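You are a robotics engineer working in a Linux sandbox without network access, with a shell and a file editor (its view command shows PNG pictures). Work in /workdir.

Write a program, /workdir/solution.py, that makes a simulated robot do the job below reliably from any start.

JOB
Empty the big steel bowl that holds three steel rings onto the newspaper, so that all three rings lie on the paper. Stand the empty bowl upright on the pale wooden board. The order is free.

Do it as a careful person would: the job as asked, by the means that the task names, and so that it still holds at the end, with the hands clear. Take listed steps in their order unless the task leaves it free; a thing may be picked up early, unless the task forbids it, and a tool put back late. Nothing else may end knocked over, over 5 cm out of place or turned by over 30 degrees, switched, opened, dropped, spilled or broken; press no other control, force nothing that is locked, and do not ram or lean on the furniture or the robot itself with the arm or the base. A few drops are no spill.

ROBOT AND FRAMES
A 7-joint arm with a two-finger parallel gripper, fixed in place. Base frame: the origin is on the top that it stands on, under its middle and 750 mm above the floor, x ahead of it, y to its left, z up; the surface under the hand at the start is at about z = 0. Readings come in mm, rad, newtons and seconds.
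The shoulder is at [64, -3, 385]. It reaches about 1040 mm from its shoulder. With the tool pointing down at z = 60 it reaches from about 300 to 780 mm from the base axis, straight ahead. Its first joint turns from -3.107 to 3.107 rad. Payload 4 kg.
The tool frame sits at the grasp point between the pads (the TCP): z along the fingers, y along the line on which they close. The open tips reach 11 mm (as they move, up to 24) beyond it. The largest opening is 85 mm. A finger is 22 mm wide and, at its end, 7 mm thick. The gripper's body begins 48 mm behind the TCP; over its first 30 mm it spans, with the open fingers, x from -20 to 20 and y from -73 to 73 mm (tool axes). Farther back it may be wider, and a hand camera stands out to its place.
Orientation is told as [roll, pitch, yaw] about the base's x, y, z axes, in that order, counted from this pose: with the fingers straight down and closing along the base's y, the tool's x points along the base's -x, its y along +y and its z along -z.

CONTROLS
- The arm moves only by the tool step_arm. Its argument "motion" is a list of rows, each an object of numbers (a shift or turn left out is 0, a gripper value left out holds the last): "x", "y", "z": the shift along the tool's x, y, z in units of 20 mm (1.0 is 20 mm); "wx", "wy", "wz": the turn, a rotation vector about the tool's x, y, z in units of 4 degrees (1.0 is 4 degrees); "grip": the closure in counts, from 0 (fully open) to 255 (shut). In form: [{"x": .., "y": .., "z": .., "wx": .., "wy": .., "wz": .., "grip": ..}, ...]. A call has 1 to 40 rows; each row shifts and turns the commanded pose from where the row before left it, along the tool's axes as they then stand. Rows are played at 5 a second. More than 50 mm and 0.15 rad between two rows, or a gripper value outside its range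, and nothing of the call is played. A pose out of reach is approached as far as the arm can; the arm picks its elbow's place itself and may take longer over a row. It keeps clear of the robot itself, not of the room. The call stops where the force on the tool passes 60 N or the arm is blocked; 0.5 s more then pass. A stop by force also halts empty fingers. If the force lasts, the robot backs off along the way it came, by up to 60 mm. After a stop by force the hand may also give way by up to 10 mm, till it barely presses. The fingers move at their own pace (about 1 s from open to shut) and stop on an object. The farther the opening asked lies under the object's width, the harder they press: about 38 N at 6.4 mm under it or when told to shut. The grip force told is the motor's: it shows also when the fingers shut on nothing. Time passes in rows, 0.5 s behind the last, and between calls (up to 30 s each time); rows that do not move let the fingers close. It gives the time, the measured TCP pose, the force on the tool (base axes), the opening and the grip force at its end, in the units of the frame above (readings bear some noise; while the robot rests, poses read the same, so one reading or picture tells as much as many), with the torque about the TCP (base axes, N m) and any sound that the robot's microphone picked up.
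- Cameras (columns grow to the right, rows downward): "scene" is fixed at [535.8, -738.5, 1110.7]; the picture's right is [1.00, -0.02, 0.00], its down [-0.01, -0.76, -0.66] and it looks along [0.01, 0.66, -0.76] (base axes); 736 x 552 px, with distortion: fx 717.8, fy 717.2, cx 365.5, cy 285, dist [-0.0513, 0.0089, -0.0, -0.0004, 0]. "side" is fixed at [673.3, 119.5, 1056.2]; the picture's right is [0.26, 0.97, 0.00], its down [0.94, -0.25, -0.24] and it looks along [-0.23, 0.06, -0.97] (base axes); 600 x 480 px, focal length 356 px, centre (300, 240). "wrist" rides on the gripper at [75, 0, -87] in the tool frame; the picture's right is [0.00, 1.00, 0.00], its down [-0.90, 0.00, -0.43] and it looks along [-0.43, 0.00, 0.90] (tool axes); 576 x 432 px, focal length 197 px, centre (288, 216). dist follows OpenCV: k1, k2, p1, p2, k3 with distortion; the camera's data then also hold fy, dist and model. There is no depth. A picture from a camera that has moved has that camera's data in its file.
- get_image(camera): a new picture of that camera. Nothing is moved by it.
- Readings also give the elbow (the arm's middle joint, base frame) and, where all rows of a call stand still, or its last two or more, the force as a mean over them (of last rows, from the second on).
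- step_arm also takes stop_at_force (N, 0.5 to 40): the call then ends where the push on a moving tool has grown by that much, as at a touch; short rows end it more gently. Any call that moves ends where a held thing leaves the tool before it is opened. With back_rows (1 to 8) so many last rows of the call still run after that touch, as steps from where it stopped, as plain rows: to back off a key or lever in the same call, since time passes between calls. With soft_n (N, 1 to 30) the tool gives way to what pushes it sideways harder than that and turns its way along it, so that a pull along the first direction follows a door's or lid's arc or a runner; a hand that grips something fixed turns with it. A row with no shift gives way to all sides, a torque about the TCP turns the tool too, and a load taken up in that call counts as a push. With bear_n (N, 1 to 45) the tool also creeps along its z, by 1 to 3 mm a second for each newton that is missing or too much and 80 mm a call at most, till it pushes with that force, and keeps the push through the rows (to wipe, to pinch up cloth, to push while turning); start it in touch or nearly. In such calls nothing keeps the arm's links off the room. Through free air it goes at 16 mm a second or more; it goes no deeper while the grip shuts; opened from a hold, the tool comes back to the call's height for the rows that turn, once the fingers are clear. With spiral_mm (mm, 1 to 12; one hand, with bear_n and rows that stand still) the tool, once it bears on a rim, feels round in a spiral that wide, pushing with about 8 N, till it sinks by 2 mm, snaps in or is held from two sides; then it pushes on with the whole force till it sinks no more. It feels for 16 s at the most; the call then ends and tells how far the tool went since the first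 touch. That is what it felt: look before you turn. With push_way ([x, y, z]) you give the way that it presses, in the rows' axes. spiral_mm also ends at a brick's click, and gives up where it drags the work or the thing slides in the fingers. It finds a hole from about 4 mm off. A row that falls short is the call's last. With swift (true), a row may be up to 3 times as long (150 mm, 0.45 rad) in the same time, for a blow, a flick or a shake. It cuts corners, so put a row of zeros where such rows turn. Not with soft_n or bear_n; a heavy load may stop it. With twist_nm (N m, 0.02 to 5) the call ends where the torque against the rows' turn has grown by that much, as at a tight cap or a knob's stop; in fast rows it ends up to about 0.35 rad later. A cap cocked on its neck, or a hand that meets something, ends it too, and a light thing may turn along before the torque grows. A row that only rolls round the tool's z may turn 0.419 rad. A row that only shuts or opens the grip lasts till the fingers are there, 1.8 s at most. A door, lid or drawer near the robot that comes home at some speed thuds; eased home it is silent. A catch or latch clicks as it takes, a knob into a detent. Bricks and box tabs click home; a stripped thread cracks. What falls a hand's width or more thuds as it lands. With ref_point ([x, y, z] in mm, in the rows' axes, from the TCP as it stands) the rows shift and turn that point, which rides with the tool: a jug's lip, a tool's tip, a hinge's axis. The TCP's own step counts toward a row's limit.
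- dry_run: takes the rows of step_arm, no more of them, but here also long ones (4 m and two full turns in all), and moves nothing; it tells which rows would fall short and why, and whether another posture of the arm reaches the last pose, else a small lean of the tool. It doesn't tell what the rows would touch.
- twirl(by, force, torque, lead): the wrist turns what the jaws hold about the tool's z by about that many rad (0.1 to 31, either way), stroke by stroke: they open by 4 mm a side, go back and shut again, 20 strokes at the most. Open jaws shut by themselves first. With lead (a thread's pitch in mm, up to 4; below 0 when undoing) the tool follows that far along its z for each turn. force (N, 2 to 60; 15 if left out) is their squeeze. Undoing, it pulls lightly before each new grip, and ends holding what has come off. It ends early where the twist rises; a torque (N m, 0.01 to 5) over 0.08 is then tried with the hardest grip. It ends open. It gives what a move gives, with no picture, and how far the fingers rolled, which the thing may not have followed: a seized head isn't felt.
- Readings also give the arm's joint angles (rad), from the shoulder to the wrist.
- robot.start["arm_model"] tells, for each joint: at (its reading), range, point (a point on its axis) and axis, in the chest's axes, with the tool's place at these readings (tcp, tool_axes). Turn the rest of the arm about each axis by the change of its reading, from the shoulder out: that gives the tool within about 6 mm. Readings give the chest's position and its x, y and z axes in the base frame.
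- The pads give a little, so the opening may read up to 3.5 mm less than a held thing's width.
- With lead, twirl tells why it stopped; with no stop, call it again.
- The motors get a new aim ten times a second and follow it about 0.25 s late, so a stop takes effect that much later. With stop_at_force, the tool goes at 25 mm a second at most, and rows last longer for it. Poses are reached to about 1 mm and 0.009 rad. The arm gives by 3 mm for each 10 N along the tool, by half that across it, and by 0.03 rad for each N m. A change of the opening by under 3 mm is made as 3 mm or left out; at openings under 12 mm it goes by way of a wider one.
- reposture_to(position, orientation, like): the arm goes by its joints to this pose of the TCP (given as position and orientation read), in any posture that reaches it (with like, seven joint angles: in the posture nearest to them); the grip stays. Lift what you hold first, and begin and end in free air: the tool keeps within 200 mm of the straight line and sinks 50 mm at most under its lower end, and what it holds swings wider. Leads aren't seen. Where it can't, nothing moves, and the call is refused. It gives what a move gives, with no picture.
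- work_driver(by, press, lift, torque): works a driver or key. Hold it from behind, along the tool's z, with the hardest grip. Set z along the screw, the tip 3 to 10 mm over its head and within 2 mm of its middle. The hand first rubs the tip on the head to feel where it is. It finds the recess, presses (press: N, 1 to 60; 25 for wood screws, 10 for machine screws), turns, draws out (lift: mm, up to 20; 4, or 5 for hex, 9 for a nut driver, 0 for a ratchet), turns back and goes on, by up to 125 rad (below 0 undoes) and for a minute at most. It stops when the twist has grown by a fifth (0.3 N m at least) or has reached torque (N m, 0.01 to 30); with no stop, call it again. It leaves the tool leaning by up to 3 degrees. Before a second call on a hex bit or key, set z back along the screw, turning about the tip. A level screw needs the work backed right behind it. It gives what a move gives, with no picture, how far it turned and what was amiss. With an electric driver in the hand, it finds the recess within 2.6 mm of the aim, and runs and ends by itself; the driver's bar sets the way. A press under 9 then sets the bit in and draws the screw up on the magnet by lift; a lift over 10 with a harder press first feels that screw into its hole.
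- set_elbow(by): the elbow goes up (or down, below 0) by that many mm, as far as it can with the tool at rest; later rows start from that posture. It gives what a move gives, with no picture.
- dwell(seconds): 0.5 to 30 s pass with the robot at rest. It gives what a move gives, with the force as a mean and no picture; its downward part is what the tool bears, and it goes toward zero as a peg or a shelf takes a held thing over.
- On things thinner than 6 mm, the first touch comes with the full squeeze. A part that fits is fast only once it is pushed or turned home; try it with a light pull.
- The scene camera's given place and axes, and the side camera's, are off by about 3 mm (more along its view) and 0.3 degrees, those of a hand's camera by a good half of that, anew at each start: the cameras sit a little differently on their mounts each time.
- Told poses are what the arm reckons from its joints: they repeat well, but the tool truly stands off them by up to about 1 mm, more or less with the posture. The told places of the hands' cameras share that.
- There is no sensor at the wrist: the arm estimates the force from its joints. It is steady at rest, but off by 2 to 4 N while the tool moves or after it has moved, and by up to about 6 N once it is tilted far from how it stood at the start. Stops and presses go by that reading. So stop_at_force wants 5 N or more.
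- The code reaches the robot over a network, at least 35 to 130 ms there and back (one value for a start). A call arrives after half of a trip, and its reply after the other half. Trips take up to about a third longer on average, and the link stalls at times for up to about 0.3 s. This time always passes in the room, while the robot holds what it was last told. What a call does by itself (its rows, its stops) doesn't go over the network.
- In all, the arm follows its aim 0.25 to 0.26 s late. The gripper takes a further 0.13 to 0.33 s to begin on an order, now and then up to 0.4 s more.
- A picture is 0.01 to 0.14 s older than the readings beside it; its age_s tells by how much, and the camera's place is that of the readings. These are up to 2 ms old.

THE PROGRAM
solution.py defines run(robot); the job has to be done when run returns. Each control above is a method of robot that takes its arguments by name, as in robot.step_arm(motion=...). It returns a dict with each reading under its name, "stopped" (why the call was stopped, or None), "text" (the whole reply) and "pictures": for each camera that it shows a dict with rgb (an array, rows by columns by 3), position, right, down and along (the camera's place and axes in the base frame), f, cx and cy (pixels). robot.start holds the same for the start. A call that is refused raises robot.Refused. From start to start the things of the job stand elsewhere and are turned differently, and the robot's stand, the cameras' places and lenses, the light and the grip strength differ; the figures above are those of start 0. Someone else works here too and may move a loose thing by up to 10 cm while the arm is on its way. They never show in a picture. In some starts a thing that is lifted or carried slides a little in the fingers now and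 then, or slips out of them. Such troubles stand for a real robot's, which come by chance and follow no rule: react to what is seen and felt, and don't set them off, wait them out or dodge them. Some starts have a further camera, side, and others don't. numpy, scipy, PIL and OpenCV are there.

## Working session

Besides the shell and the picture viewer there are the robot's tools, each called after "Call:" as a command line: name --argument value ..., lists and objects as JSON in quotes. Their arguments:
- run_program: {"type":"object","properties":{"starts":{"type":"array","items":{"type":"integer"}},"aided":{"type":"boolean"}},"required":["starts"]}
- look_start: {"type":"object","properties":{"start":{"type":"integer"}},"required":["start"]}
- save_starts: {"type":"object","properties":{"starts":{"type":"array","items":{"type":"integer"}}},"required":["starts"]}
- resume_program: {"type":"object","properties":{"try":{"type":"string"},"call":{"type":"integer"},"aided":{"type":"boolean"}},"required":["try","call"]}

Start 0 reads:
clock: 0.0
position: [363.3, 418.3, 305.8]
orientation: [0.0, 0.0, 0.0]
contact_force: [0.0, 0.0, 0.0]
torque: [0.0, 0.0, 0.0]
opening: 85.1
grip_force: 0.1
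joint angles: [0.881, 0.576, -0.099, 1.4, 0.059, 1.169, 2.154]
elbow: [210.1, 173.3, 737.9]
chest position: [-0.1, 0.0, 384.8]
chest axes: [[1.0, 0.0, 0.0], [0.0, 1.0, 0.0], [0.0, 0.0, 1.0]]
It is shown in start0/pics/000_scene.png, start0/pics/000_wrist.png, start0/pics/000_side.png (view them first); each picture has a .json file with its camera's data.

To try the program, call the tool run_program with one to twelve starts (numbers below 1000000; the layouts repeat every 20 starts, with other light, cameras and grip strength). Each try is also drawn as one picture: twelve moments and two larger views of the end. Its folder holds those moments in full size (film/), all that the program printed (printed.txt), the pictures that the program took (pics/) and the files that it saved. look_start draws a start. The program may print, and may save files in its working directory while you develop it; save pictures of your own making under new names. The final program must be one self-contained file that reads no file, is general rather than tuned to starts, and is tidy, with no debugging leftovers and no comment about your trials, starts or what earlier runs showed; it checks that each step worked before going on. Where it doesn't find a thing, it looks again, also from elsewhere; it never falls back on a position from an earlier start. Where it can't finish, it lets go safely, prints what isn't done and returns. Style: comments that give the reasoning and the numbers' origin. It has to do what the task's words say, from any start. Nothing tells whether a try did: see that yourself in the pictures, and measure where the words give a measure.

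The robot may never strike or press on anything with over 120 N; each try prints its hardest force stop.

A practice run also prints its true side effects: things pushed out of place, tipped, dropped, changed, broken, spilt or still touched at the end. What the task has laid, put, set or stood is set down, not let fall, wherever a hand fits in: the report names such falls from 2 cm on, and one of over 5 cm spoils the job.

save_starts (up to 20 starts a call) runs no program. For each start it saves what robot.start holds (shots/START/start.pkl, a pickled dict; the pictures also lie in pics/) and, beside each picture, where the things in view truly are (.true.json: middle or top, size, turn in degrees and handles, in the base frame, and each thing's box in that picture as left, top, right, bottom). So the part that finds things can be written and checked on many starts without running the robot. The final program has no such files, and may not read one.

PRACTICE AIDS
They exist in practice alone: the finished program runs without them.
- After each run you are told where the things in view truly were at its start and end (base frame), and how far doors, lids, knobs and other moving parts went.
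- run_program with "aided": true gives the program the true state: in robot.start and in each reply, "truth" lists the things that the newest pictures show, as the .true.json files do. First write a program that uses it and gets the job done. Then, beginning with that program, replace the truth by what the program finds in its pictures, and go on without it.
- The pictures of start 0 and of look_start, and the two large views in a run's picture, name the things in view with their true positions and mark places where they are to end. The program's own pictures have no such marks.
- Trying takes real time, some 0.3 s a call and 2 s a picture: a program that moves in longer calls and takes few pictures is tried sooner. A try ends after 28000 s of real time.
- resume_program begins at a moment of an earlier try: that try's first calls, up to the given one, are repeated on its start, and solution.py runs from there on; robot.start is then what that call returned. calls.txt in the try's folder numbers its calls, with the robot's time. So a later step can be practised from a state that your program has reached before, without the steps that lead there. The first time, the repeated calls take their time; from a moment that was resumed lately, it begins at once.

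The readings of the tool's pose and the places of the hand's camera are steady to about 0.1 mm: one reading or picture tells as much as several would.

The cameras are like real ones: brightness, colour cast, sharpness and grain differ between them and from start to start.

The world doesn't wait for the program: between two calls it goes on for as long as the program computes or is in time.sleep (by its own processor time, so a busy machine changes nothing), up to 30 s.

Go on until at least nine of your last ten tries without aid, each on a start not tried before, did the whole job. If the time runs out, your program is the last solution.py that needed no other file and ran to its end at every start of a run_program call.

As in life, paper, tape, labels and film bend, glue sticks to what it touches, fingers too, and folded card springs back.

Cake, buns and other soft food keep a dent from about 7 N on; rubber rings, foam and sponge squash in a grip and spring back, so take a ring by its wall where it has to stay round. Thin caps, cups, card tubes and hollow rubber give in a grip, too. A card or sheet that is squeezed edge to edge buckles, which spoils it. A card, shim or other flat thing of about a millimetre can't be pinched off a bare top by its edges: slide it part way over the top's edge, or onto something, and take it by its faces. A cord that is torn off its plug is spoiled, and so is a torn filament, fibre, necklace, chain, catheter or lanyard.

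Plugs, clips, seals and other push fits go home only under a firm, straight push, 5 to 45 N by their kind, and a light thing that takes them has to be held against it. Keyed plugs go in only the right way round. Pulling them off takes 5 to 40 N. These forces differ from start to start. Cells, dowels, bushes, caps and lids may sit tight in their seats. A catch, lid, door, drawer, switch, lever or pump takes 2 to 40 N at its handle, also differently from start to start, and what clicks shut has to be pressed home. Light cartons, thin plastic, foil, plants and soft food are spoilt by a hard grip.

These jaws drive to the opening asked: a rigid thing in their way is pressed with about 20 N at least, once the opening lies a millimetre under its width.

```bash
cd /workdir; ls -laR . | head -50; for f in start0/pics/*.json; do echo $f; cat $f; echo; done; nproc; python3 -c "import cv2, numpy, scipy; print(cv2.__version__, numpy.__version__, scipy.__version__)"
```

```text
.:
total 16
drwxr-xr-x  4 agent agent 4096 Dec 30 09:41 .
drwxr-xr-x 22 root  root  4096 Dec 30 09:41 ..
drwxr-xr-x  2 agent agent 4096 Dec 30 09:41 pics
drwxr-xr-x  3 agent agent 4096 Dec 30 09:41 start0

./pics:
total 8
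drwxr-xr-x 2 agent agent 4096 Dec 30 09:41 .
drwxr-xr-x 4 agent agent 4096 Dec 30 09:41 ..

./start0:
total 12
drwxr-xr-x 3 agent agent 4096 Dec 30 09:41 .
drwxr-xr-x 4 agent agent 4096 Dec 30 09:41 ..
drwxr-xr-x 2 agent agent 4096 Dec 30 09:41 pics

./start0/pics:
total 1376
drwxr-xr-x 2 agent agent   4096 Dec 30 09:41 .
drwxr-xr-x 3 agent agent   4096 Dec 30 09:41 ..
-rw-r--r-- 1 agent agent    273 Jan  1  1970 000_scene.json
-rw-r--r-- 1 agent agent 582712 Jan  1  1970 000_scene.png
-rw-r--r-- 1 agent agent    191 Jan  1  1970 000_side.json
-rw-r--r-- 1 agent agent 437170 Jan  1  1970 000_side.png
-rw-r--r-- 1 agent agent    194 Jan  1  1970 000_wrist.json
-rw-r--r-- 1 agent agent 361908 Jan  1  1970 000_wrist.png
start0/pics/000_scene.json
{"position": [535.8, -738.5, 1110.7], "right": [0.9998, -0.0197, 0.0], "down": [-0.0149, -0.755, -0.6555], "along": [0.0129, 0.6554, -0.7552], "f": 717.8, "cx": 365.5, "cy": 285.0, "fy": 717.2, "dist": [-0.0513, 0.0089, -0.0, -0.0004, 0], "model": "radial", "age_s": 0.015}
start0/pics/000_side.json
{"position": [673.3, 119.5, 1056.2], "right": [0.26, 0.9656, 0.0], "down": [0.9366, -0.2522, -0.2431], "along": [-0.2347, 0.0632, -0.97], "f": 356.5, "cx": 300.0, "cy": 240.0, "age_s": 0.045}
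start0/pics/000_wrist.json
{"position": [288.9, 417.7, 392.4], "right": [0.0018, 1.0, -0.0008], "down": [0.9032, -0.0013, 0.4293], "along": [0.4293, -0.0016, -0.9032], "f": 196.6, "cx": 288.0, "cy": 216.0, "age_s": 0.016}
2
4.12.0 2.3.5 1.16.1
```

View /workdir/start0/pics/000_scene.png

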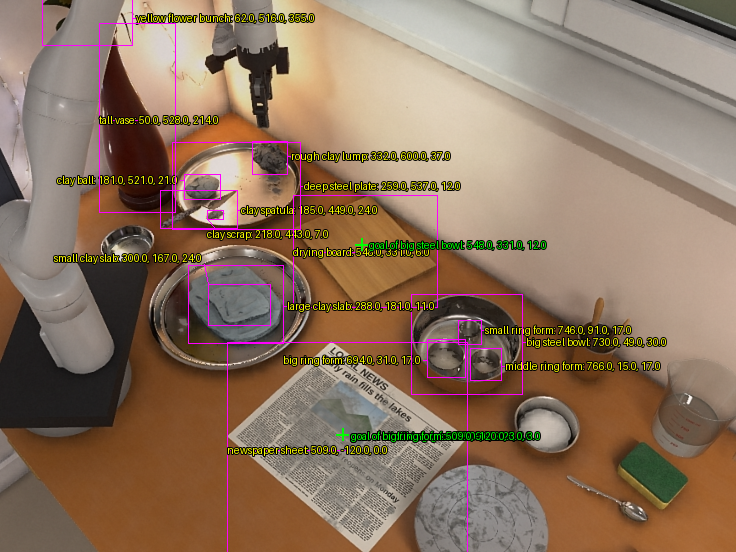

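View /workdir/start0/pics/000_wrist.png

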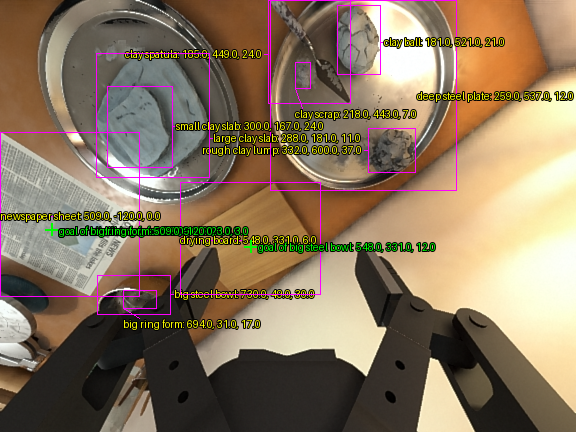

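View /workdir/start0/pics/000_side.png

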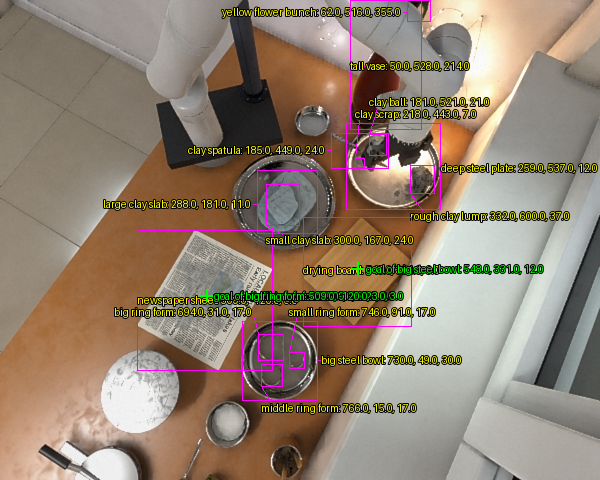

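Call:
save_starts --starts '[0,1,2,3,4,5,6,7,8,9,10,11,12,13,14,15,16,17,18,19]'

```text
shots/0: start.pkl, pics/000_scene.true.json, pics/000_wrist.true.json, pics/000_side.true.json
shots/1: start.pkl, pics/000_scene.true.json, pics/000_wrist.true.json, pics/000_side.true.json
shots/2: start.pkl, pics/000_scene.true.json, pics/000_wrist.true.json, pics/000_side.true.json
shots/3: start.pkl, pics/000_scene.true.json, pics/000_wrist.true.json, pics/000_side.true.json
shots/4: start.pkl, pics/000_scene.true.json, pics/000_wrist.true.json, pics/000_side.true.json
shots/5: start.pkl, pics/000_scene.true.json, pics/000_wrist.true.json, pics/000_side.true.json
shots/6: start.pkl, pics/000_scene.true.json, pics/000_wrist.true.json, pics/000_side.true.json
shots/7: start.pkl, pics/000_scene.true.json, pics/000_wrist.true.json, pics/000_side.true.json
shots/8: start.pkl, pics/000_scene.true.json, pics/000_wrist.true.json, pics/000_side.true.json
shots/9: start.pkl, pics/000_scene.true.json, pics/000_wrist.true.json, pics/000_side.true.json
shots/10: start.pkl, pics/000_scene.true.json, pics/000_wrist.true.json, pics/000_side.true.json
shots/11: start.pkl, pics/000_scene.true.json, pics/000_wrist.true.json, pics/000_side.true.json
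shots/12: start.pkl, pics/000_scene.true.json, pics/000_wrist.true.json, pics/000_side.true.json
shots/13: start.pkl, pics/000_scene.true.json, pics/000_wrist.true.json, pics/000_side.true.json
shots/14: start.pkl, pics/000_scene.true.json, pics/000_wrist.true.json, pics/000_side.true.json
shots/15: start.pkl, pics/000_scene.true.json, pics/000_wrist.true.json, pics/000_side.true.json
shots/16: start.pkl, pics/000_scene.true.json, pics/000_wrist.true.json, pics/000_side.true.json
shots/17: start.pkl, pics/000_scene.true.json, pics/000_wrist.true.json, pics/000_side.true.json
shots/18: start.pkl, pics/000_scene.true.json, pics/000_wrist.true.json, pics/000_side.true.json
shots/19: start.pkl, pics/000_scene.true.json, pics/000_wrist.true.json, pics/000_side.true.json
```

```bash
cd /workdir; ls shots/0 shots/0/pics; cat shots/0/pics/000_scene.true.json; echo; python3 -c "
import pickle
s=pickle.load(open('shots/0/start.pkl','rb'))
for k,v in s.items():
    if k=='pictures':
        for c,p in v.items(): print(c,{a:(b if a!='rgb' else b.shape) for a,b in p.items()})
    else: print(k,v)
"
```

```text
shots/0:
pics
start.pkl

shots/0/pics:
000_scene.json
000_scene.png
000_scene.true.json
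000_side.json
000_side.png
000_side.true.json
000_wrist.json
000_wrist.png
000_wrist.true.json
{"time_s": 0.0, "things": [{"name": "small ring form", "centre": [746.0, 91.0, 17.0], "size": [42.0, 42.0, 25.0], "yaw": 109.0, "tilt": 0, "foot_top_z": [4.0, 29.0], "box": [458, 320, 481, 344]}, {"name": "newspaper sheet", "centre": [509.0, -120.0, 0.0], "corners": [[718.0, -127.0, 0.0], [481.0, 87.0, 1.0], [300.0, -113.0, 0.0], [538.0, -328.0, 1.0]], "top_z": 2.0, "own_corners": [[300.0, -113.0, 0.0], [538.0, -328.0, 1.0], [718.0, -127.0, 0.0], [481.0, 87.0, 1.0]], "lies_open": 1.0, "box": [227, 342, 467, 554]}, {"name": "middle ring form", "centre": [766.0, 15.0, 17.0], "size": [56.0, 56.0, 25.0], "yaw": 109.0, "tilt": 0, "foot_top_z": [4.0, 29.0], "box": [470, 348, 501, 380]}, {"name": "big ring form", "centre": [694.0, 31.0, 17.0], "size": [70.0, 70.0, 25.0], "yaw": 109.0, "tilt": 0, "foot_top_z": [4.0, 29.0], "box": [427, 339, 465, 377]}, {"name": "big steel bowl", "centre": [730.0, 49.0, 30.0], "size": [198.0, 193.0, 60.0], "yaw": 109.0, "tilt": 0, "foot_top_z": [0.0, 60.0], "box": [411, 294, 522, 394]}, {"name": "drying board", "top": [548.0, 331.0, 12.0], "size": [240.0, 180.0], "yaw": 121.0}, {"name": "rough clay lump", "centre": [332.0, 600.0, 37.0], "corners": [[357.0, 624.0, 45.0], [307.0, 617.0, 14.0], [302.0, 573.0, 55.0], [372.0, 588.0, 20.0]], "top_z": 74.0, "box": [252, 141, 287, 174]}, {"name": "clay scrap", "centre": [218.0, 443.0, 7.0], "corners": [[233.0, 451.0, 7.0], [204.0, 443.0, 7.0], [206.0, 432.0, 7.0], [233.0, 445.0, 7.0]], "top_z": 13.0, "box": [207, 210, 223, 219]}, {"name": "clay spatula", "centre": [185.0, 449.0, 24.0], "size": [207.0, 27.0, 40.0], "yaw": 46.0, "tilt": 0, "foot_top_z": [4.0, 45.0], "box": [160, 190, 237, 228]}, {"name": "deep steel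 plate", "centre": [259.0, 537.0, 12.0], "size": [293.0, 293.0, 24.0], "yaw": -45.0, "tilt": 0, "foot_top_z": [0.0, 24.0], "box": [172, 142, 300, 229]}, {"name": "yellow flower bunch", "centre": [62.0, 516.0, 355.0], "size": [203.0, 241.0, 686.0], "yaw": -45.0, "tilt": 1, "foot_top_z": [11.0, 699.0], "box": [42, -4, 132, 45]}, {"name": "clay ball", "centre": [181.0, 521.0, 21.0], "corners": [[193.0, 551.0, 18.0], [145.0, 515.0, 18.0], [167.0, 489.0, 23.0], [219.0, 534.0, 23.0]], "top_z": 41.0, "box": [184, 174, 220, 199]}, {"name": "drying board", "centre": [548.0, 331.0, 6.0], "size": [260.0, 200.0, 12.0], "yaw": 121.0, "tilt": 0, "foot_top_z": [0.0, 12.0], "box": [293, 195, 437, 307]}, {"name": "tall vase", "centre": [50.0, 528.0, 214.0], "size": [132.0, 132.0, 427.0], "yaw": -45.0, "tilt": 0, "foot_top_z": [0.0, 427.0], "box": [99, 23, 175, 212]}, {"name": "small clay slab", "centre": [300.0, 167.0, 24.0], "corners": [[312.0, 213.0, 29.0], [237.0, 188.0, 27.0], [282.0, 119.0, 28.0], [358.0, 143.0, 25.0]], "top_z": 32.0, "box": [208, 284, 270, 325]}, {"name": "large clay slab", "centre": [288.0, 181.0, 11.0], "corners": [[290.0, 278.0, 8.0], [194.0, 227.0, 8.0], [297.0, 85.0, 12.0], [380.0, 140.0, 8.0]], "top_z": 20.0, "box": [188, 265, 283, 343]}]}
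stopped None
text clock: 0.0
position: [363.3, 418.3, 305.8]
orientation: [0.0, 0.0, 0.0]
contact_force: [0.0, 0.0, 0.0]
torque: [0.0, 0.0, 0.0]
opening: 85.1
grip_force: 0.1
joint angles: [0.881, 0.576, -0.099, 1.4, 0.059, 1.169, 2.154]
elbow: [210.1, 173.3, 737.9]
chest position: [-0.1, 0.0, 384.8]
chest axes: [[1.0, 0.0, 0.0], [0.0, 1.0, 0.0], [0.0, 0.0, 1.0]]
clock 0.0
position [363.3, 418.3, 305.8]
orientation [0.0, 0.0, 0.0]
contact_force [0.0, 0.0, 0.0]
torque [0.0, 0.0, 0.0]
opening 85.1
grip_force 0.1
joint angles [0.881, 0.576, -0.099, 1.4, 0.059, 1.169, 2.154]
elbow [210.1, 173.3, 737.9]
chest position [-0.1, 0.0, 384.8]
chest axes [[1.0, 0.0, 0.0], [0.0, 1.0, 0.0], [0.0, 0.0, 1.0]]
scene {'position': array([ 535.8, -738.5, 1110.7]), 'right': array([ 0.9998, -0.0197,  0.    ]), 'down': array([-0.0149, -0.755 , -0.6555]), 'along': array([ 0.0129,  0.6554, -0.7552]), 'f': 717.8, 'cx': 365.5, 'cy': 285.0, 'fy': 717.2, 'dist': array([-0.0513,  0.0089, -0.    , -0.0004,  0.    ]), 'model': 'radial', 'age_s': 0.015, 'rgb': (552, 736, 3)}
wrist {'position': array([288.9, 417.7, 392.4]), 'right': array([ 1.8e-03,  1.0e+00, -8.0e-04]), 'down': array([ 0.9032, -0.0013,  0.4293]), 'along': array([ 0.4293, -0.0016, -0.9032]), 'f': 196.6, 'cx': 288.0, 'cy': 216.0, 'age_s': 0.016, 'rgb': (432, 576, 3)}
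side {'position': array([ 673.3,  119.5, 1056.2]), 'right': array([0.26  , 0.9656, 0.    ]), 'down': array([ 0.9366, -0.2522, -0.2431]), 'along': array([-0.2347,  0.0632, -0.97  ]), 'f': 356.5, 'cx': 300.0, 'cy': 240.0, 'age_s': 0.045, 'rgb': (480, 600, 3)}
arm_model {'at': [0.88191, 0.57631, -0.09879, 1.39975, 0.05864, 1.16867, 2.15356], 'range': [[-3.05433, 3.05433], [-2.19911, 2.19911], [-3.05433, 3.05433], [0.03491, 2.53073], [-3.05433, 3.05433], [-2.04204, 2.04204], [-3.05433, 3.05433]], 'point': [[60.0, 0.0, -128.3], [64.1, -3.4, 0.0], [141.9, 81.0, 176.4], [209.6, 173.1, 353.2], [310.0, 336.8, 271.9], [363.5, 418.3, 230.4], [363.3, 418.3, 63.0]], 'axis': [[0.0, 0.0, 1.0], [-0.7719, 0.6357, 0.0], [-0.3464, -0.4206, -0.8385], [-0.8207, 0.5688, 0.0537], [-0.5067, -0.7681, 0.3916], [-0.8348, 0.5506, -0.0001], [0.0, 0.0002, 1.0]], 'slides': [False, False, False, False, False, False, False], 'tcp': [363.3, 418.3, -79.1], 'tool_axes': [[-1.0, 0.0003, 0.0], [0.0003, 1.0, -0.0002], [0.0, -0.0002, -1.0]]}
```

```bash
cd /workdir; cat > tab.py <<'E'
import json,pickle,sys,numpy as np
for s in (map(int,sys.argv[1:]) if len(sys.argv)>1 else range(20)):
    T={}
    for c in ('scene','wrist','side'):
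        try: t=json.load(open(f'shots/{s}/pics/000_{c}.true.json'))
        except: continue
        for x in t['things']:
            if 'top' in x: continue
            T[x['name']]=x
    st=pickle.load(open(f'shots/{s}/start.pkl','rb'))
    b=T['big steel bowl'];n=T['newspaper sheet'];d=T['drying board']
    c=np.array(n['own_corners'])
    print(s,'bowl',b['centre'],b['size'],b['yaw'],'r=%.0f'%np.hypot(*b['centre'][:2]),'news',n['centre'],'%.0f %.0f'%(np.linalg.norm(c[0]-c[1]),np.linalg.norm(c[1]-c[2])),'yaw %.0f'%np.degrees(np.arctan2(*(c[1]-c[0])[1::-1])),'board',d['centre'],d['size'],d['yaw'])
    print('    rings',[(T[k]['centre'],T[k]['size']) for k in T if 'ring' in k], list(st['pictures']), st['position'], st['pictures']['scene']['position'], st['chest position'])
E
python3 tab.py
python3 - <<'E'
import cv2,numpy as np,pickle
for k in range(0,20,4):
    ims=[pickle.load(open(f'/workdir/shots/{s}/start.pkl','rb'))['pictures']['scene']['rgb'][:,:,::-1] for s in range(k,k+4)]
    print([i.shape for i in ims])
    ims=[cv2.resize(i,(736,552)) for i in ims]
    cv2.imwrite(f'/tmp/m{k}.png',np.vstack([np.hstack(ims[:2]),np.hstack(ims[2:])]))
E
```

```text
0 bowl [730.0, 49.0, 30.0] [198.0, 193.0, 60.0] 109.0 r=732 news [509.0, -120.0, 0.0] 321 270 yaw -42 board [548.0, 331.0, 6.0] [260.0, 200.0, 12.0] 121.0
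    rings [([746.0, 91.0, 17.0], [42.0, 42.0, 25.0]), ([766.0, 15.0, 17.0], [56.0, 56.0, 25.0]), ([694.0, 31.0, 17.0], [70.0, 70.0, 25.0])] ['scene', 'wrist', 'side'] [363.3, 418.3, 305.8] [ 535.8 -738.5 1110.7] [-0.1, 0.0, 384.8]
1 bowl [721.0, 54.0, 30.0] [198.0, 193.0, 60.0] 33.0 r=723 news [509.0, -120.0, 0.0] 321 270 yaw -42 board [576.0, 279.0, 6.0] [260.0, 200.0, 12.0] -45.0
    rings [([765.0, 50.0, 17.0], [42.0, 42.0, 25.0]), ([697.0, 12.0, 17.0], [56.0, 56.0, 25.0]), ([694.0, 85.0, 17.0], [70.0, 70.0, 25.0])] ['scene', 'wrist', 'side'] [397.2, 168.0, 318.8] [ 954.9 -341.3  789.8] [-0.1, 0.0, 384.9]
[(552, 736, 3), (552, 736, 3), (552, 736, 3), (552, 736, 3)]
[(552, 736, 3), (552, 736, 3), (552, 736, 3), (552, 736, 3)]
[(552, 736, 3), (552, 736, 3), (552, 736, 3), (552, 736, 3)]
[(552, 736, 3), (552, 736, 3), (552, 736, 3), (552, 736, 3)]
[(552, 736, 3), (552, 736, 3), (552, 736, 3), (552, 736, 3)]Traceback (most recent call last):
  File "/workdir/tab.py", line 11, in <module>
    b=T['big steel bowl'];n=T['newspaper sheet'];d=T['drying board']
                                                   ~^^^^^^^^^^^^^^^^
KeyError: 'drying board'
```

View /tmp/m0.png

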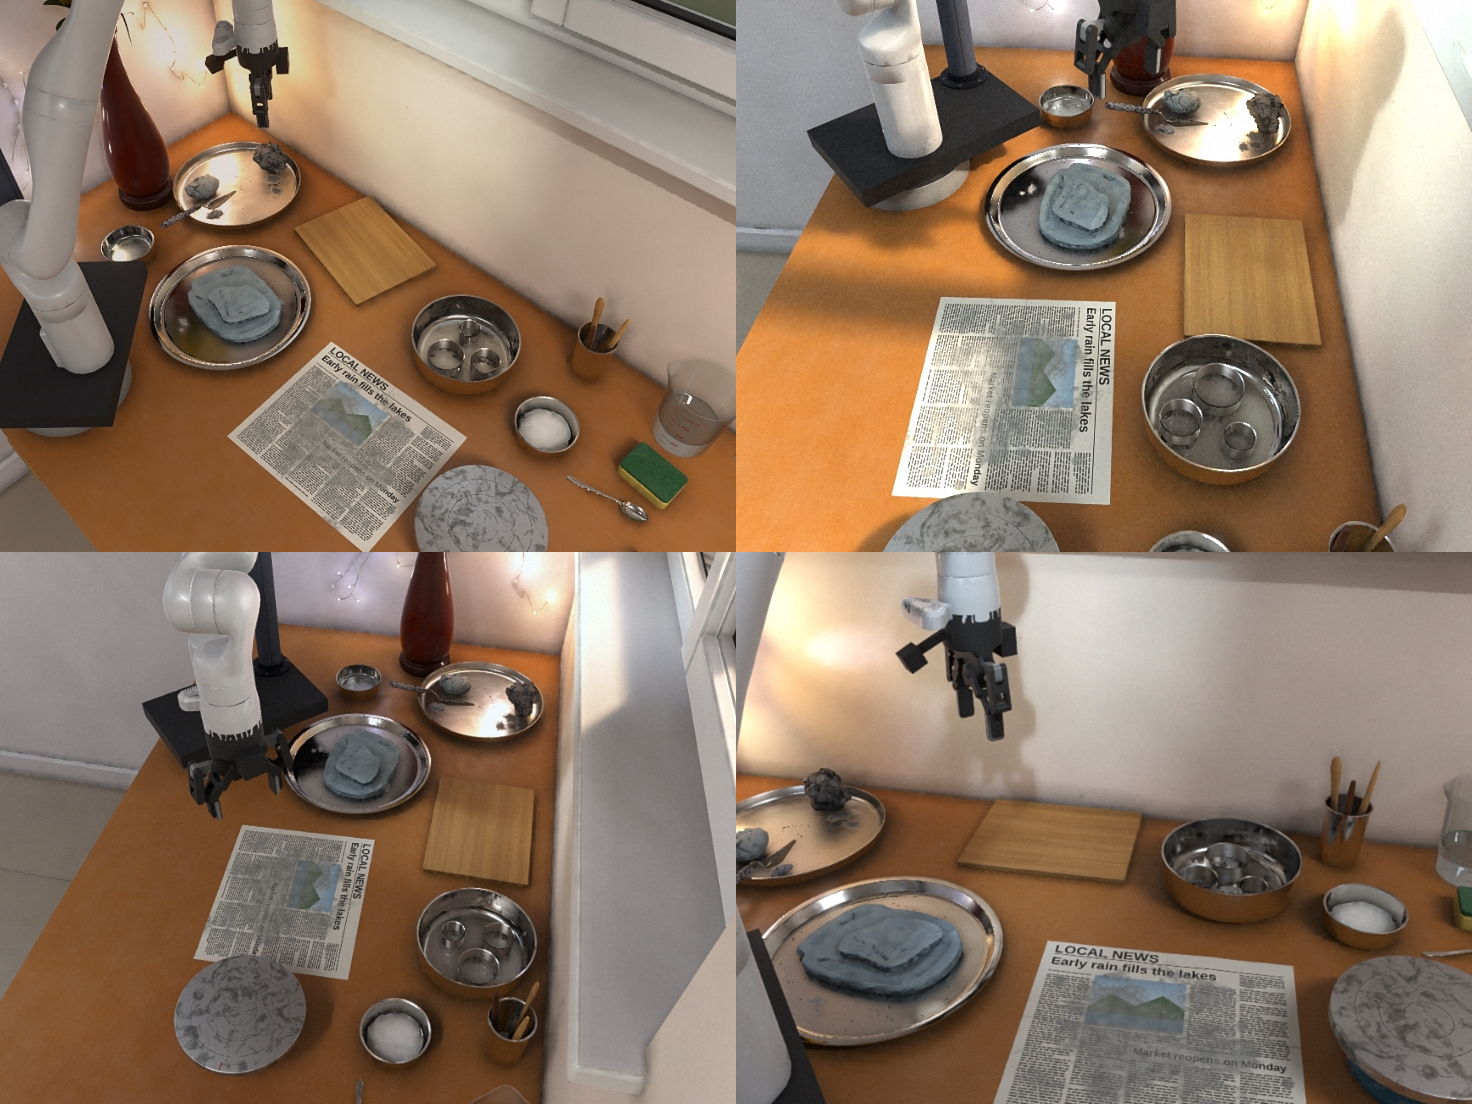

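```bash
cd /workdir; cat > tab.py <<'E'
import json,pickle,sys,numpy as np
for s in (map(int,sys.argv[1:]) if len(sys.argv)>1 else range(20)):
    T={}
    for c in ('scene','wrist','side'):
        try: t=json.load(open(f'shots/{s}/pics/000_{c}.true.json'))
        except: continue
        for x in t['things']:
            if 'top' in x: T['top '+x['name']]=x; continue
            T[x['name']]=x
    st=pickle.load(open(f'shots/{s}/start.pkl','rb'))
    b=T.get('big steel bowl');n=T.get('newspaper sheet');d=T.get('drying board')
    o=f'{s} '
    if b: o+=f"bowl {b['centre']} {b['size']} r={np.hypot(*b['centre'][:2]):.0f} "
    if n:
        c=np.array(n['own_corners'])
        o+=f"news {n['centre']} {np.linalg.norm(c[0]-c[1]):.0f}x{np.linalg.norm(c[1]-c[2]):.0f} yaw {np.degrees(np.arctan2(*(c[1]-c[0])[1::-1])):.0f} "
    if d: o+=f"board {d['centre']} {d['size']} {d['yaw']}"
    else: o+=str([ (k,T[k]) for k in T if 'board' in k])
    print(o)
    print('    rings',[(T[k]['centre'][:2],T[k]['size'][0]) for k in T if 'ring' in k], list(st['pictures']), st['position'], st['orientation'],st['pictures']['scene']['position'], st['pictures']['scene']['f'],st['pictures']['wrist']['f'])
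E
python3 tab.py; python3 - <<'E'
import json,glob,collections
C=collections.Counter()
for f in glob.glob('/workdir/shots/*/pics/*.true.json'):
    for x in json.load(open(f))['things']: C[x['name']]+=1
print(C)
E
```

```text
0 bowl [730.0, 49.0, 30.0] [198.0, 193.0, 60.0] r=732 news [509.0, -120.0, 0.0] 321x270 yaw -42 board [548.0, 331.0, 6.0] [260.0, 200.0, 12.0] 121.0
    rings [([746.0, 91.0], 42.0), ([766.0, 15.0], 56.0), ([694.0, 31.0], 70.0)] ['scene', 'wrist', 'side'] [363.3, 418.3, 305.8] [0.0, 0.0, 0.0] [ 535.8 -738.5 1110.7] 717.8 196.6
1 bowl [721.0, 54.0, 30.0] [198.0, 193.0, 60.0] r=723 news [509.0, -120.0, 0.0] 321x270 yaw -42 board [576.0, 279.0, 6.0] [260.0, 200.0, 12.0] -45.0
    rings [([765.0, 50.0], 42.0), ([697.0, 12.0], 56.0), ([694.0, 85.0], 70.0)] ['scene', 'wrist', 'side'] [397.2, 168.0, 318.8] [0.0, 0.0, 0.0] [ 954.9 -341.3  789.8] 658.9 196.6
2 bowl [759.0, 116.0, 30.0] [198.0, 193.0, 60.0] r=768 news [474.0, -85.0, 0.0] 319x270 yaw -42 [('top drying board', {'name': 'drying board', 'top': [541.0, 315.0, 12.0], 'size': [240.0, 180.0], 'yaw': -45.0})]
    rings [([716.0, 105.0], 42.0), ([767.0, 164.0], 56.0), ([795.0, 96.0], 70.0)] ['scene', 'wrist', 'side'] [521.0, -155.2, 332.7] [0.0, 0.0, 0.0] [1222.6 -412.9 1056.9] 717.8 196.6
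3 bowl [728.0, 85.0, 30.0] [198.0, 193.0, 60.0] r=733 news [474.0, -85.0, 0.0] 319x270 yaw -42 board [576.0, 332.0, 6.0] [260.0, 200.0, 12.0] -44.0
    rings [([733.0, 41.0], 42.0), ([682.0, 99.0], 56.0), ([753.0, 117.0], 70.0)] ['scene', 'wrist', 'side'] [453.4, 299.4, 251.3] [0.0, 0.0, 0.0] [ 102.9 -526.3  625.1] 717.8 196.6
4 bowl [800.0, 41.0, 30.0] [198.0, 193.0, 60.0] r=801 news [544.0, -156.0, 0.0] 320x270 yaw -42 board [615.0, 260.0, 6.0] [260.0, 200.0, 12.0] -54.0
    rings [([792.0, 85.0], 42.0), ([848.0, 30.0], 56.0), ([778.0, 7.0], 70.0)] ['scene', 'wrist', 'side'] [489.1, 304.7, 238.7] [-0.002, 0.0, -0.003] [ 130.3 -594.9  619.7] 717.8 196.6
5 bowl [788.0, 103.0, 30.0] [198.0, 193.0, 60.0] r=795 news [509.0, -120.0, 0.0] 321x270 yaw -42 board [576.0, 279.0, 6.0] [260.0, 200.0, 12.0] -45.0
    rings [([776.0, 59.0], 42.0), ([751.0, 133.0], 56.0), ([823.0, 123.0], 70.0)] ['scene', 'wrist', 'side'] [439.6, 215.7, 276.4] [0.0, 0.0, 0.0] [ 194.9 -585.6  725.8] 717.8 196.6
6 bowl [849.0, 60.0, 30.0] [198.0, 193.0, 60.0] r=851 news [545.0, -155.0, 0.0] 320x270 yaw -42 [('top drying board', {'name': 'drying board', 'top': [591.0, 313.0, 12.0], 'size': [240.0, 180.0], 'yaw': -40.0})]
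    rings [([845.0, 104.0], 42.0), ([895.0, 44.0], 56.0), ([823.0, 29.0], 70.0)] ['scene', 'wrist', 'side'] [465.7, -281.0, 352.1] [0.0, -0.002, 0.002] [ 893.9 -626.2  701.5] 635.3 196.6
7 bowl [768.0, 92.0, 30.0] [198.0, 193.0, 60.0] r=773 news [509.0, -120.0, 0.0] 320x269 yaw -42 board [576.0, 280.0, 6.0] [260.0, 200.0, 12.0] -45.0
    rings [([809.0, 111.0], 42.0), ([769.0, 43.0], 56.0), ([730.0, 106.0], 70.0)] ['scene', 'wrist', 'side'] [498.3, 39.3, 287.5] [0.0, 0.001, 0.002] [1099.5 -238.8  794.2] 616.1 196.6
8 bowl [755.0, 16.0, 30.0] [198.0, 193.0, 60.0] r=755 news [545.0, -155.0, 0.0] 320x270 yaw -42 [('top drying board', {'name': 'drying board', 'top': [612.0, 244.0, 12.0], 'size': [240.0, 180.0], 'yaw': -45.0})]
    rings [([798.0, 28.0], 42.0), ([749.0, -33.0], 56.0), ([720.0, 35.0], 70.0)] ['scene', 'wrist', 'side'] [458.6, -292.3, 347.0] [-0.002, -0.002, 0.0] [ 805.5 -531.5  760.5] 702.3 196.6
9 bowl [726.0, 97.0, 30.0] [198.0, 193.0, 60.0] r=732 news [474.0, -85.0, 0.0] 319x270 yaw -42 board [571.0, 302.0, 6.0] [260.0, 200.0, 12.0] -44.0
    rings [([771.0, 103.0], 42.0), ([713.0, 50.0], 56.0), ([694.0, 122.0], 70.0)] ['scene', 'wrist', 'side'] [508.3, 192.4, 332.2] [0.0, 0.0, 0.0] [ 932.2 -366.3  755. ] 717.8 196.6
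10 bowl [807.0, 25.0, 30.0] [198.0, 193.0, 60.0] r=807 news [544.0, -156.0, 0.0] 320x270 yaw -42 [('top drying board', {'name': 'drying board', 'top': [612.0, 244.0, 12.0], 'size': [240.0, 180.0], 'yaw': -45.0})]
    rings [([849.0, 39.0], 42.0), ([803.0, -24.0], 56.0), ([770.0, 42.0], 70.0)] ['scene', 'wrist', 'side'] [526.9, -133.1, 328.3] [0.0, 0.0, 0.0] [1115.1 -596.3 1102.9] 717.8 196.6
11 bowl [734.0, 59.0, 30.0] [198.0, 193.0, 60.0] r=736 news [509.0, -120.0, 0.0] 321x270 yaw -42 board [576.0, 279.0, 6.0] [260.0, 200.0, 12.0] -45.0
    rings [([743.0, 103.0], 42.0), ([774.0, 32.0], 56.0), ([701.0, 36.0], 70.0)] ['scene', 'wrist', 'side'] [500.0, 213.4, 289.3] [0.002, 0.0, -0.002] [ 744.7 -870.6  955.2] 717.8 196.6
12 bowl [747.0, 60.0, 30.0] [198.0, 193.0, 60.0] r=749 news [509.0, -120.0, 0.0] 320x269 yaw -42 [('top drying board', {'name': 'drying board', 'top': [576.0, 280.0, 12.0], 'size': [240.0, 180.0], 'yaw': -45.0})]
    rings [([734.0, 103.0], 42.0), ([795.0, 54.0], 56.0), ([728.0, 24.0], 70.0)] ['scene', 'wrist', 'side'] [402.8, -189.3, 277.5] [0.0, 0.0, 0.0] [145.6 400.3 891.9] 639.8 196.6
13 bowl [795.0, 111.0, 30.0] [198.0, 193.0, 60.0] r=803 news [509.0, -120.0, 0.0] 321x270 yaw -42 [('top drying board', {'name': 'drying board', 'top': [576.0, 279.0, 12.0], 'size': [240.0, 180.0], 'yaw': -45.0})]
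    rings [([754.0, 95.0], 42.0), ([798.0, 160.0], 56.0), ([832.0, 95.0], 70.0)] ['scene', 'wrist', 'side'] [348.5, -230.8, 322.5] [0.0, -0.001, -0.002] [ 466.1 -593.6  796.6] 717.8 196.6
14 bowl [731.0, 143.0, 30.0] [198.0, 193.0, 60.0] r=745 news [474.0, -85.0, 0.0] 319x270 yaw -42 board [541.0, 315.0, 6.0] [260.0, 200.0, 12.0] -45.0
    rings [([687.0, 134.0], 42.0), ([741.0, 191.0], 56.0), ([765.0, 121.0], 70.0)] ['scene', 'wrist', 'side'] [443.6, 314.1, 335.8] [0.002, 0.0, 0.002] [ 782.6 -322.1  891.9] 671.0 196.6
15 bowl [769.0, 17.0, 30.0] [198.0, 193.0, 60.0] r=769 news [545.0, -155.0, 0.0] 320x270 yaw -42 board [612.0, 244.0, 6.0] [260.0, 200.0, 12.0] -45.0
    rings [([725.0, 22.0], 42.0), ([793.0, 60.0], 56.0), ([795.0, -14.0], 70.0)] ['scene', 'wrist', 'side'] [420.2, 344.8, 340.6] [0.0, 0.0, 0.0] [1075.2 -272.4  795.7] 543.3 196.6
16 bowl [464.0, 618.0, 30.0] [198.0, 193.0, 60.0] r=773 news [445.0, 275.0, 0.0] 320x269 yaw 3 [('top drying board', {'name': 'drying board', 'top': [210.0, 605.0, 12.0], 'size': [240.0, 180.0], 'yaw': 0.0})]
    rings [([498.0, 588.0], 42.0), ([420.0, 597.0], 56.0), ([461.0, 658.0], 70.0)] ['scene', 'wrist', 'side'] [417.8, 286.9, 319.4] [0.0, 0.0, 0.0] [ 508.4 -296.6  678.3] 717.8 196.6
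17 bowl [741.0, 143.0, 30.0] [198.0, 193.0, 60.0] r=755 news [474.0, -85.0, 0.0] 319x270 yaw -42 board [541.0, 315.0, 6.0] [260.0, 200.0, 12.0] -45.0
    rings [([738.0, 188.0], 42.0), ([787.0, 127.0], 56.0), ([715.0, 112.0], 70.0)] ['scene', 'wrist', 'side'] [541.2, 49.9, 257.7] [0.0, -0.002, -0.002] [ 250.9 -550.6  744.9] 717.8 196.6
18 bowl [835.0, 79.0, 30.0] [198.0, 193.0, 60.0] r=839 news [545.0, -155.0, 0.0] 320x270 yaw -42 [('top drying board', {'name': 'drying board', 'top': [612.0, 244.0, 12.0], 'size': [240.0, 180.0], 'yaw': -45.0})]
    rings [([816.0, 119.0], 42.0), ([884.0, 81.0], 56.0), ([822.0, 41.0], 70.0)] ['scene', 'wrist', 'side'] [456.8, -153.1, 345.8] [0.0, 0.0, 0.0] [ 649.9 -614.1  817.5] 657.5 196.6
19 bowl [833.0, 84.0, 30.0] [198.0, 193.0, 60.0] r=837 news [545.0, -155.0, 0.0] 320x270 yaw -42 board [612.0, 244.0, 6.0] [260.0, 200.0, 12.0] -45.0
    rings [([845.0, 40.0], 42.0), ([785.0, 91.0], 56.0), ([853.0, 119.0], 70.0)] ['scene', 'wrist', 'side'] [534.5, -76.8, 246.7] [0.0, -0.002, 0.0] [1182.8 -426.4  633.6] 712.8 196.6
Counter({'drying board': 96, 'small ring form': 60, 'newspaper sheet': 60, 'middle ring form': 60, 'big ring form': 60, 'big steel bowl': 60, 'small clay slab': 48, 'large clay slab': 36, 'wide steel plate': 33, 'wheel head': 27, 'banding wheel': 21, 'clay scrap': 15, 'clay spatula': 15, 'rough clay lump': 12, 'deep steel plate': 12, 'chalk powder bowl': 9, 'clay ball': 9, 'tall vase': 6, 'ball stylus': 3, 'flat modelling stick': 3, 'tool tumbler': 3, 'yellow flower bunch': 3})
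```

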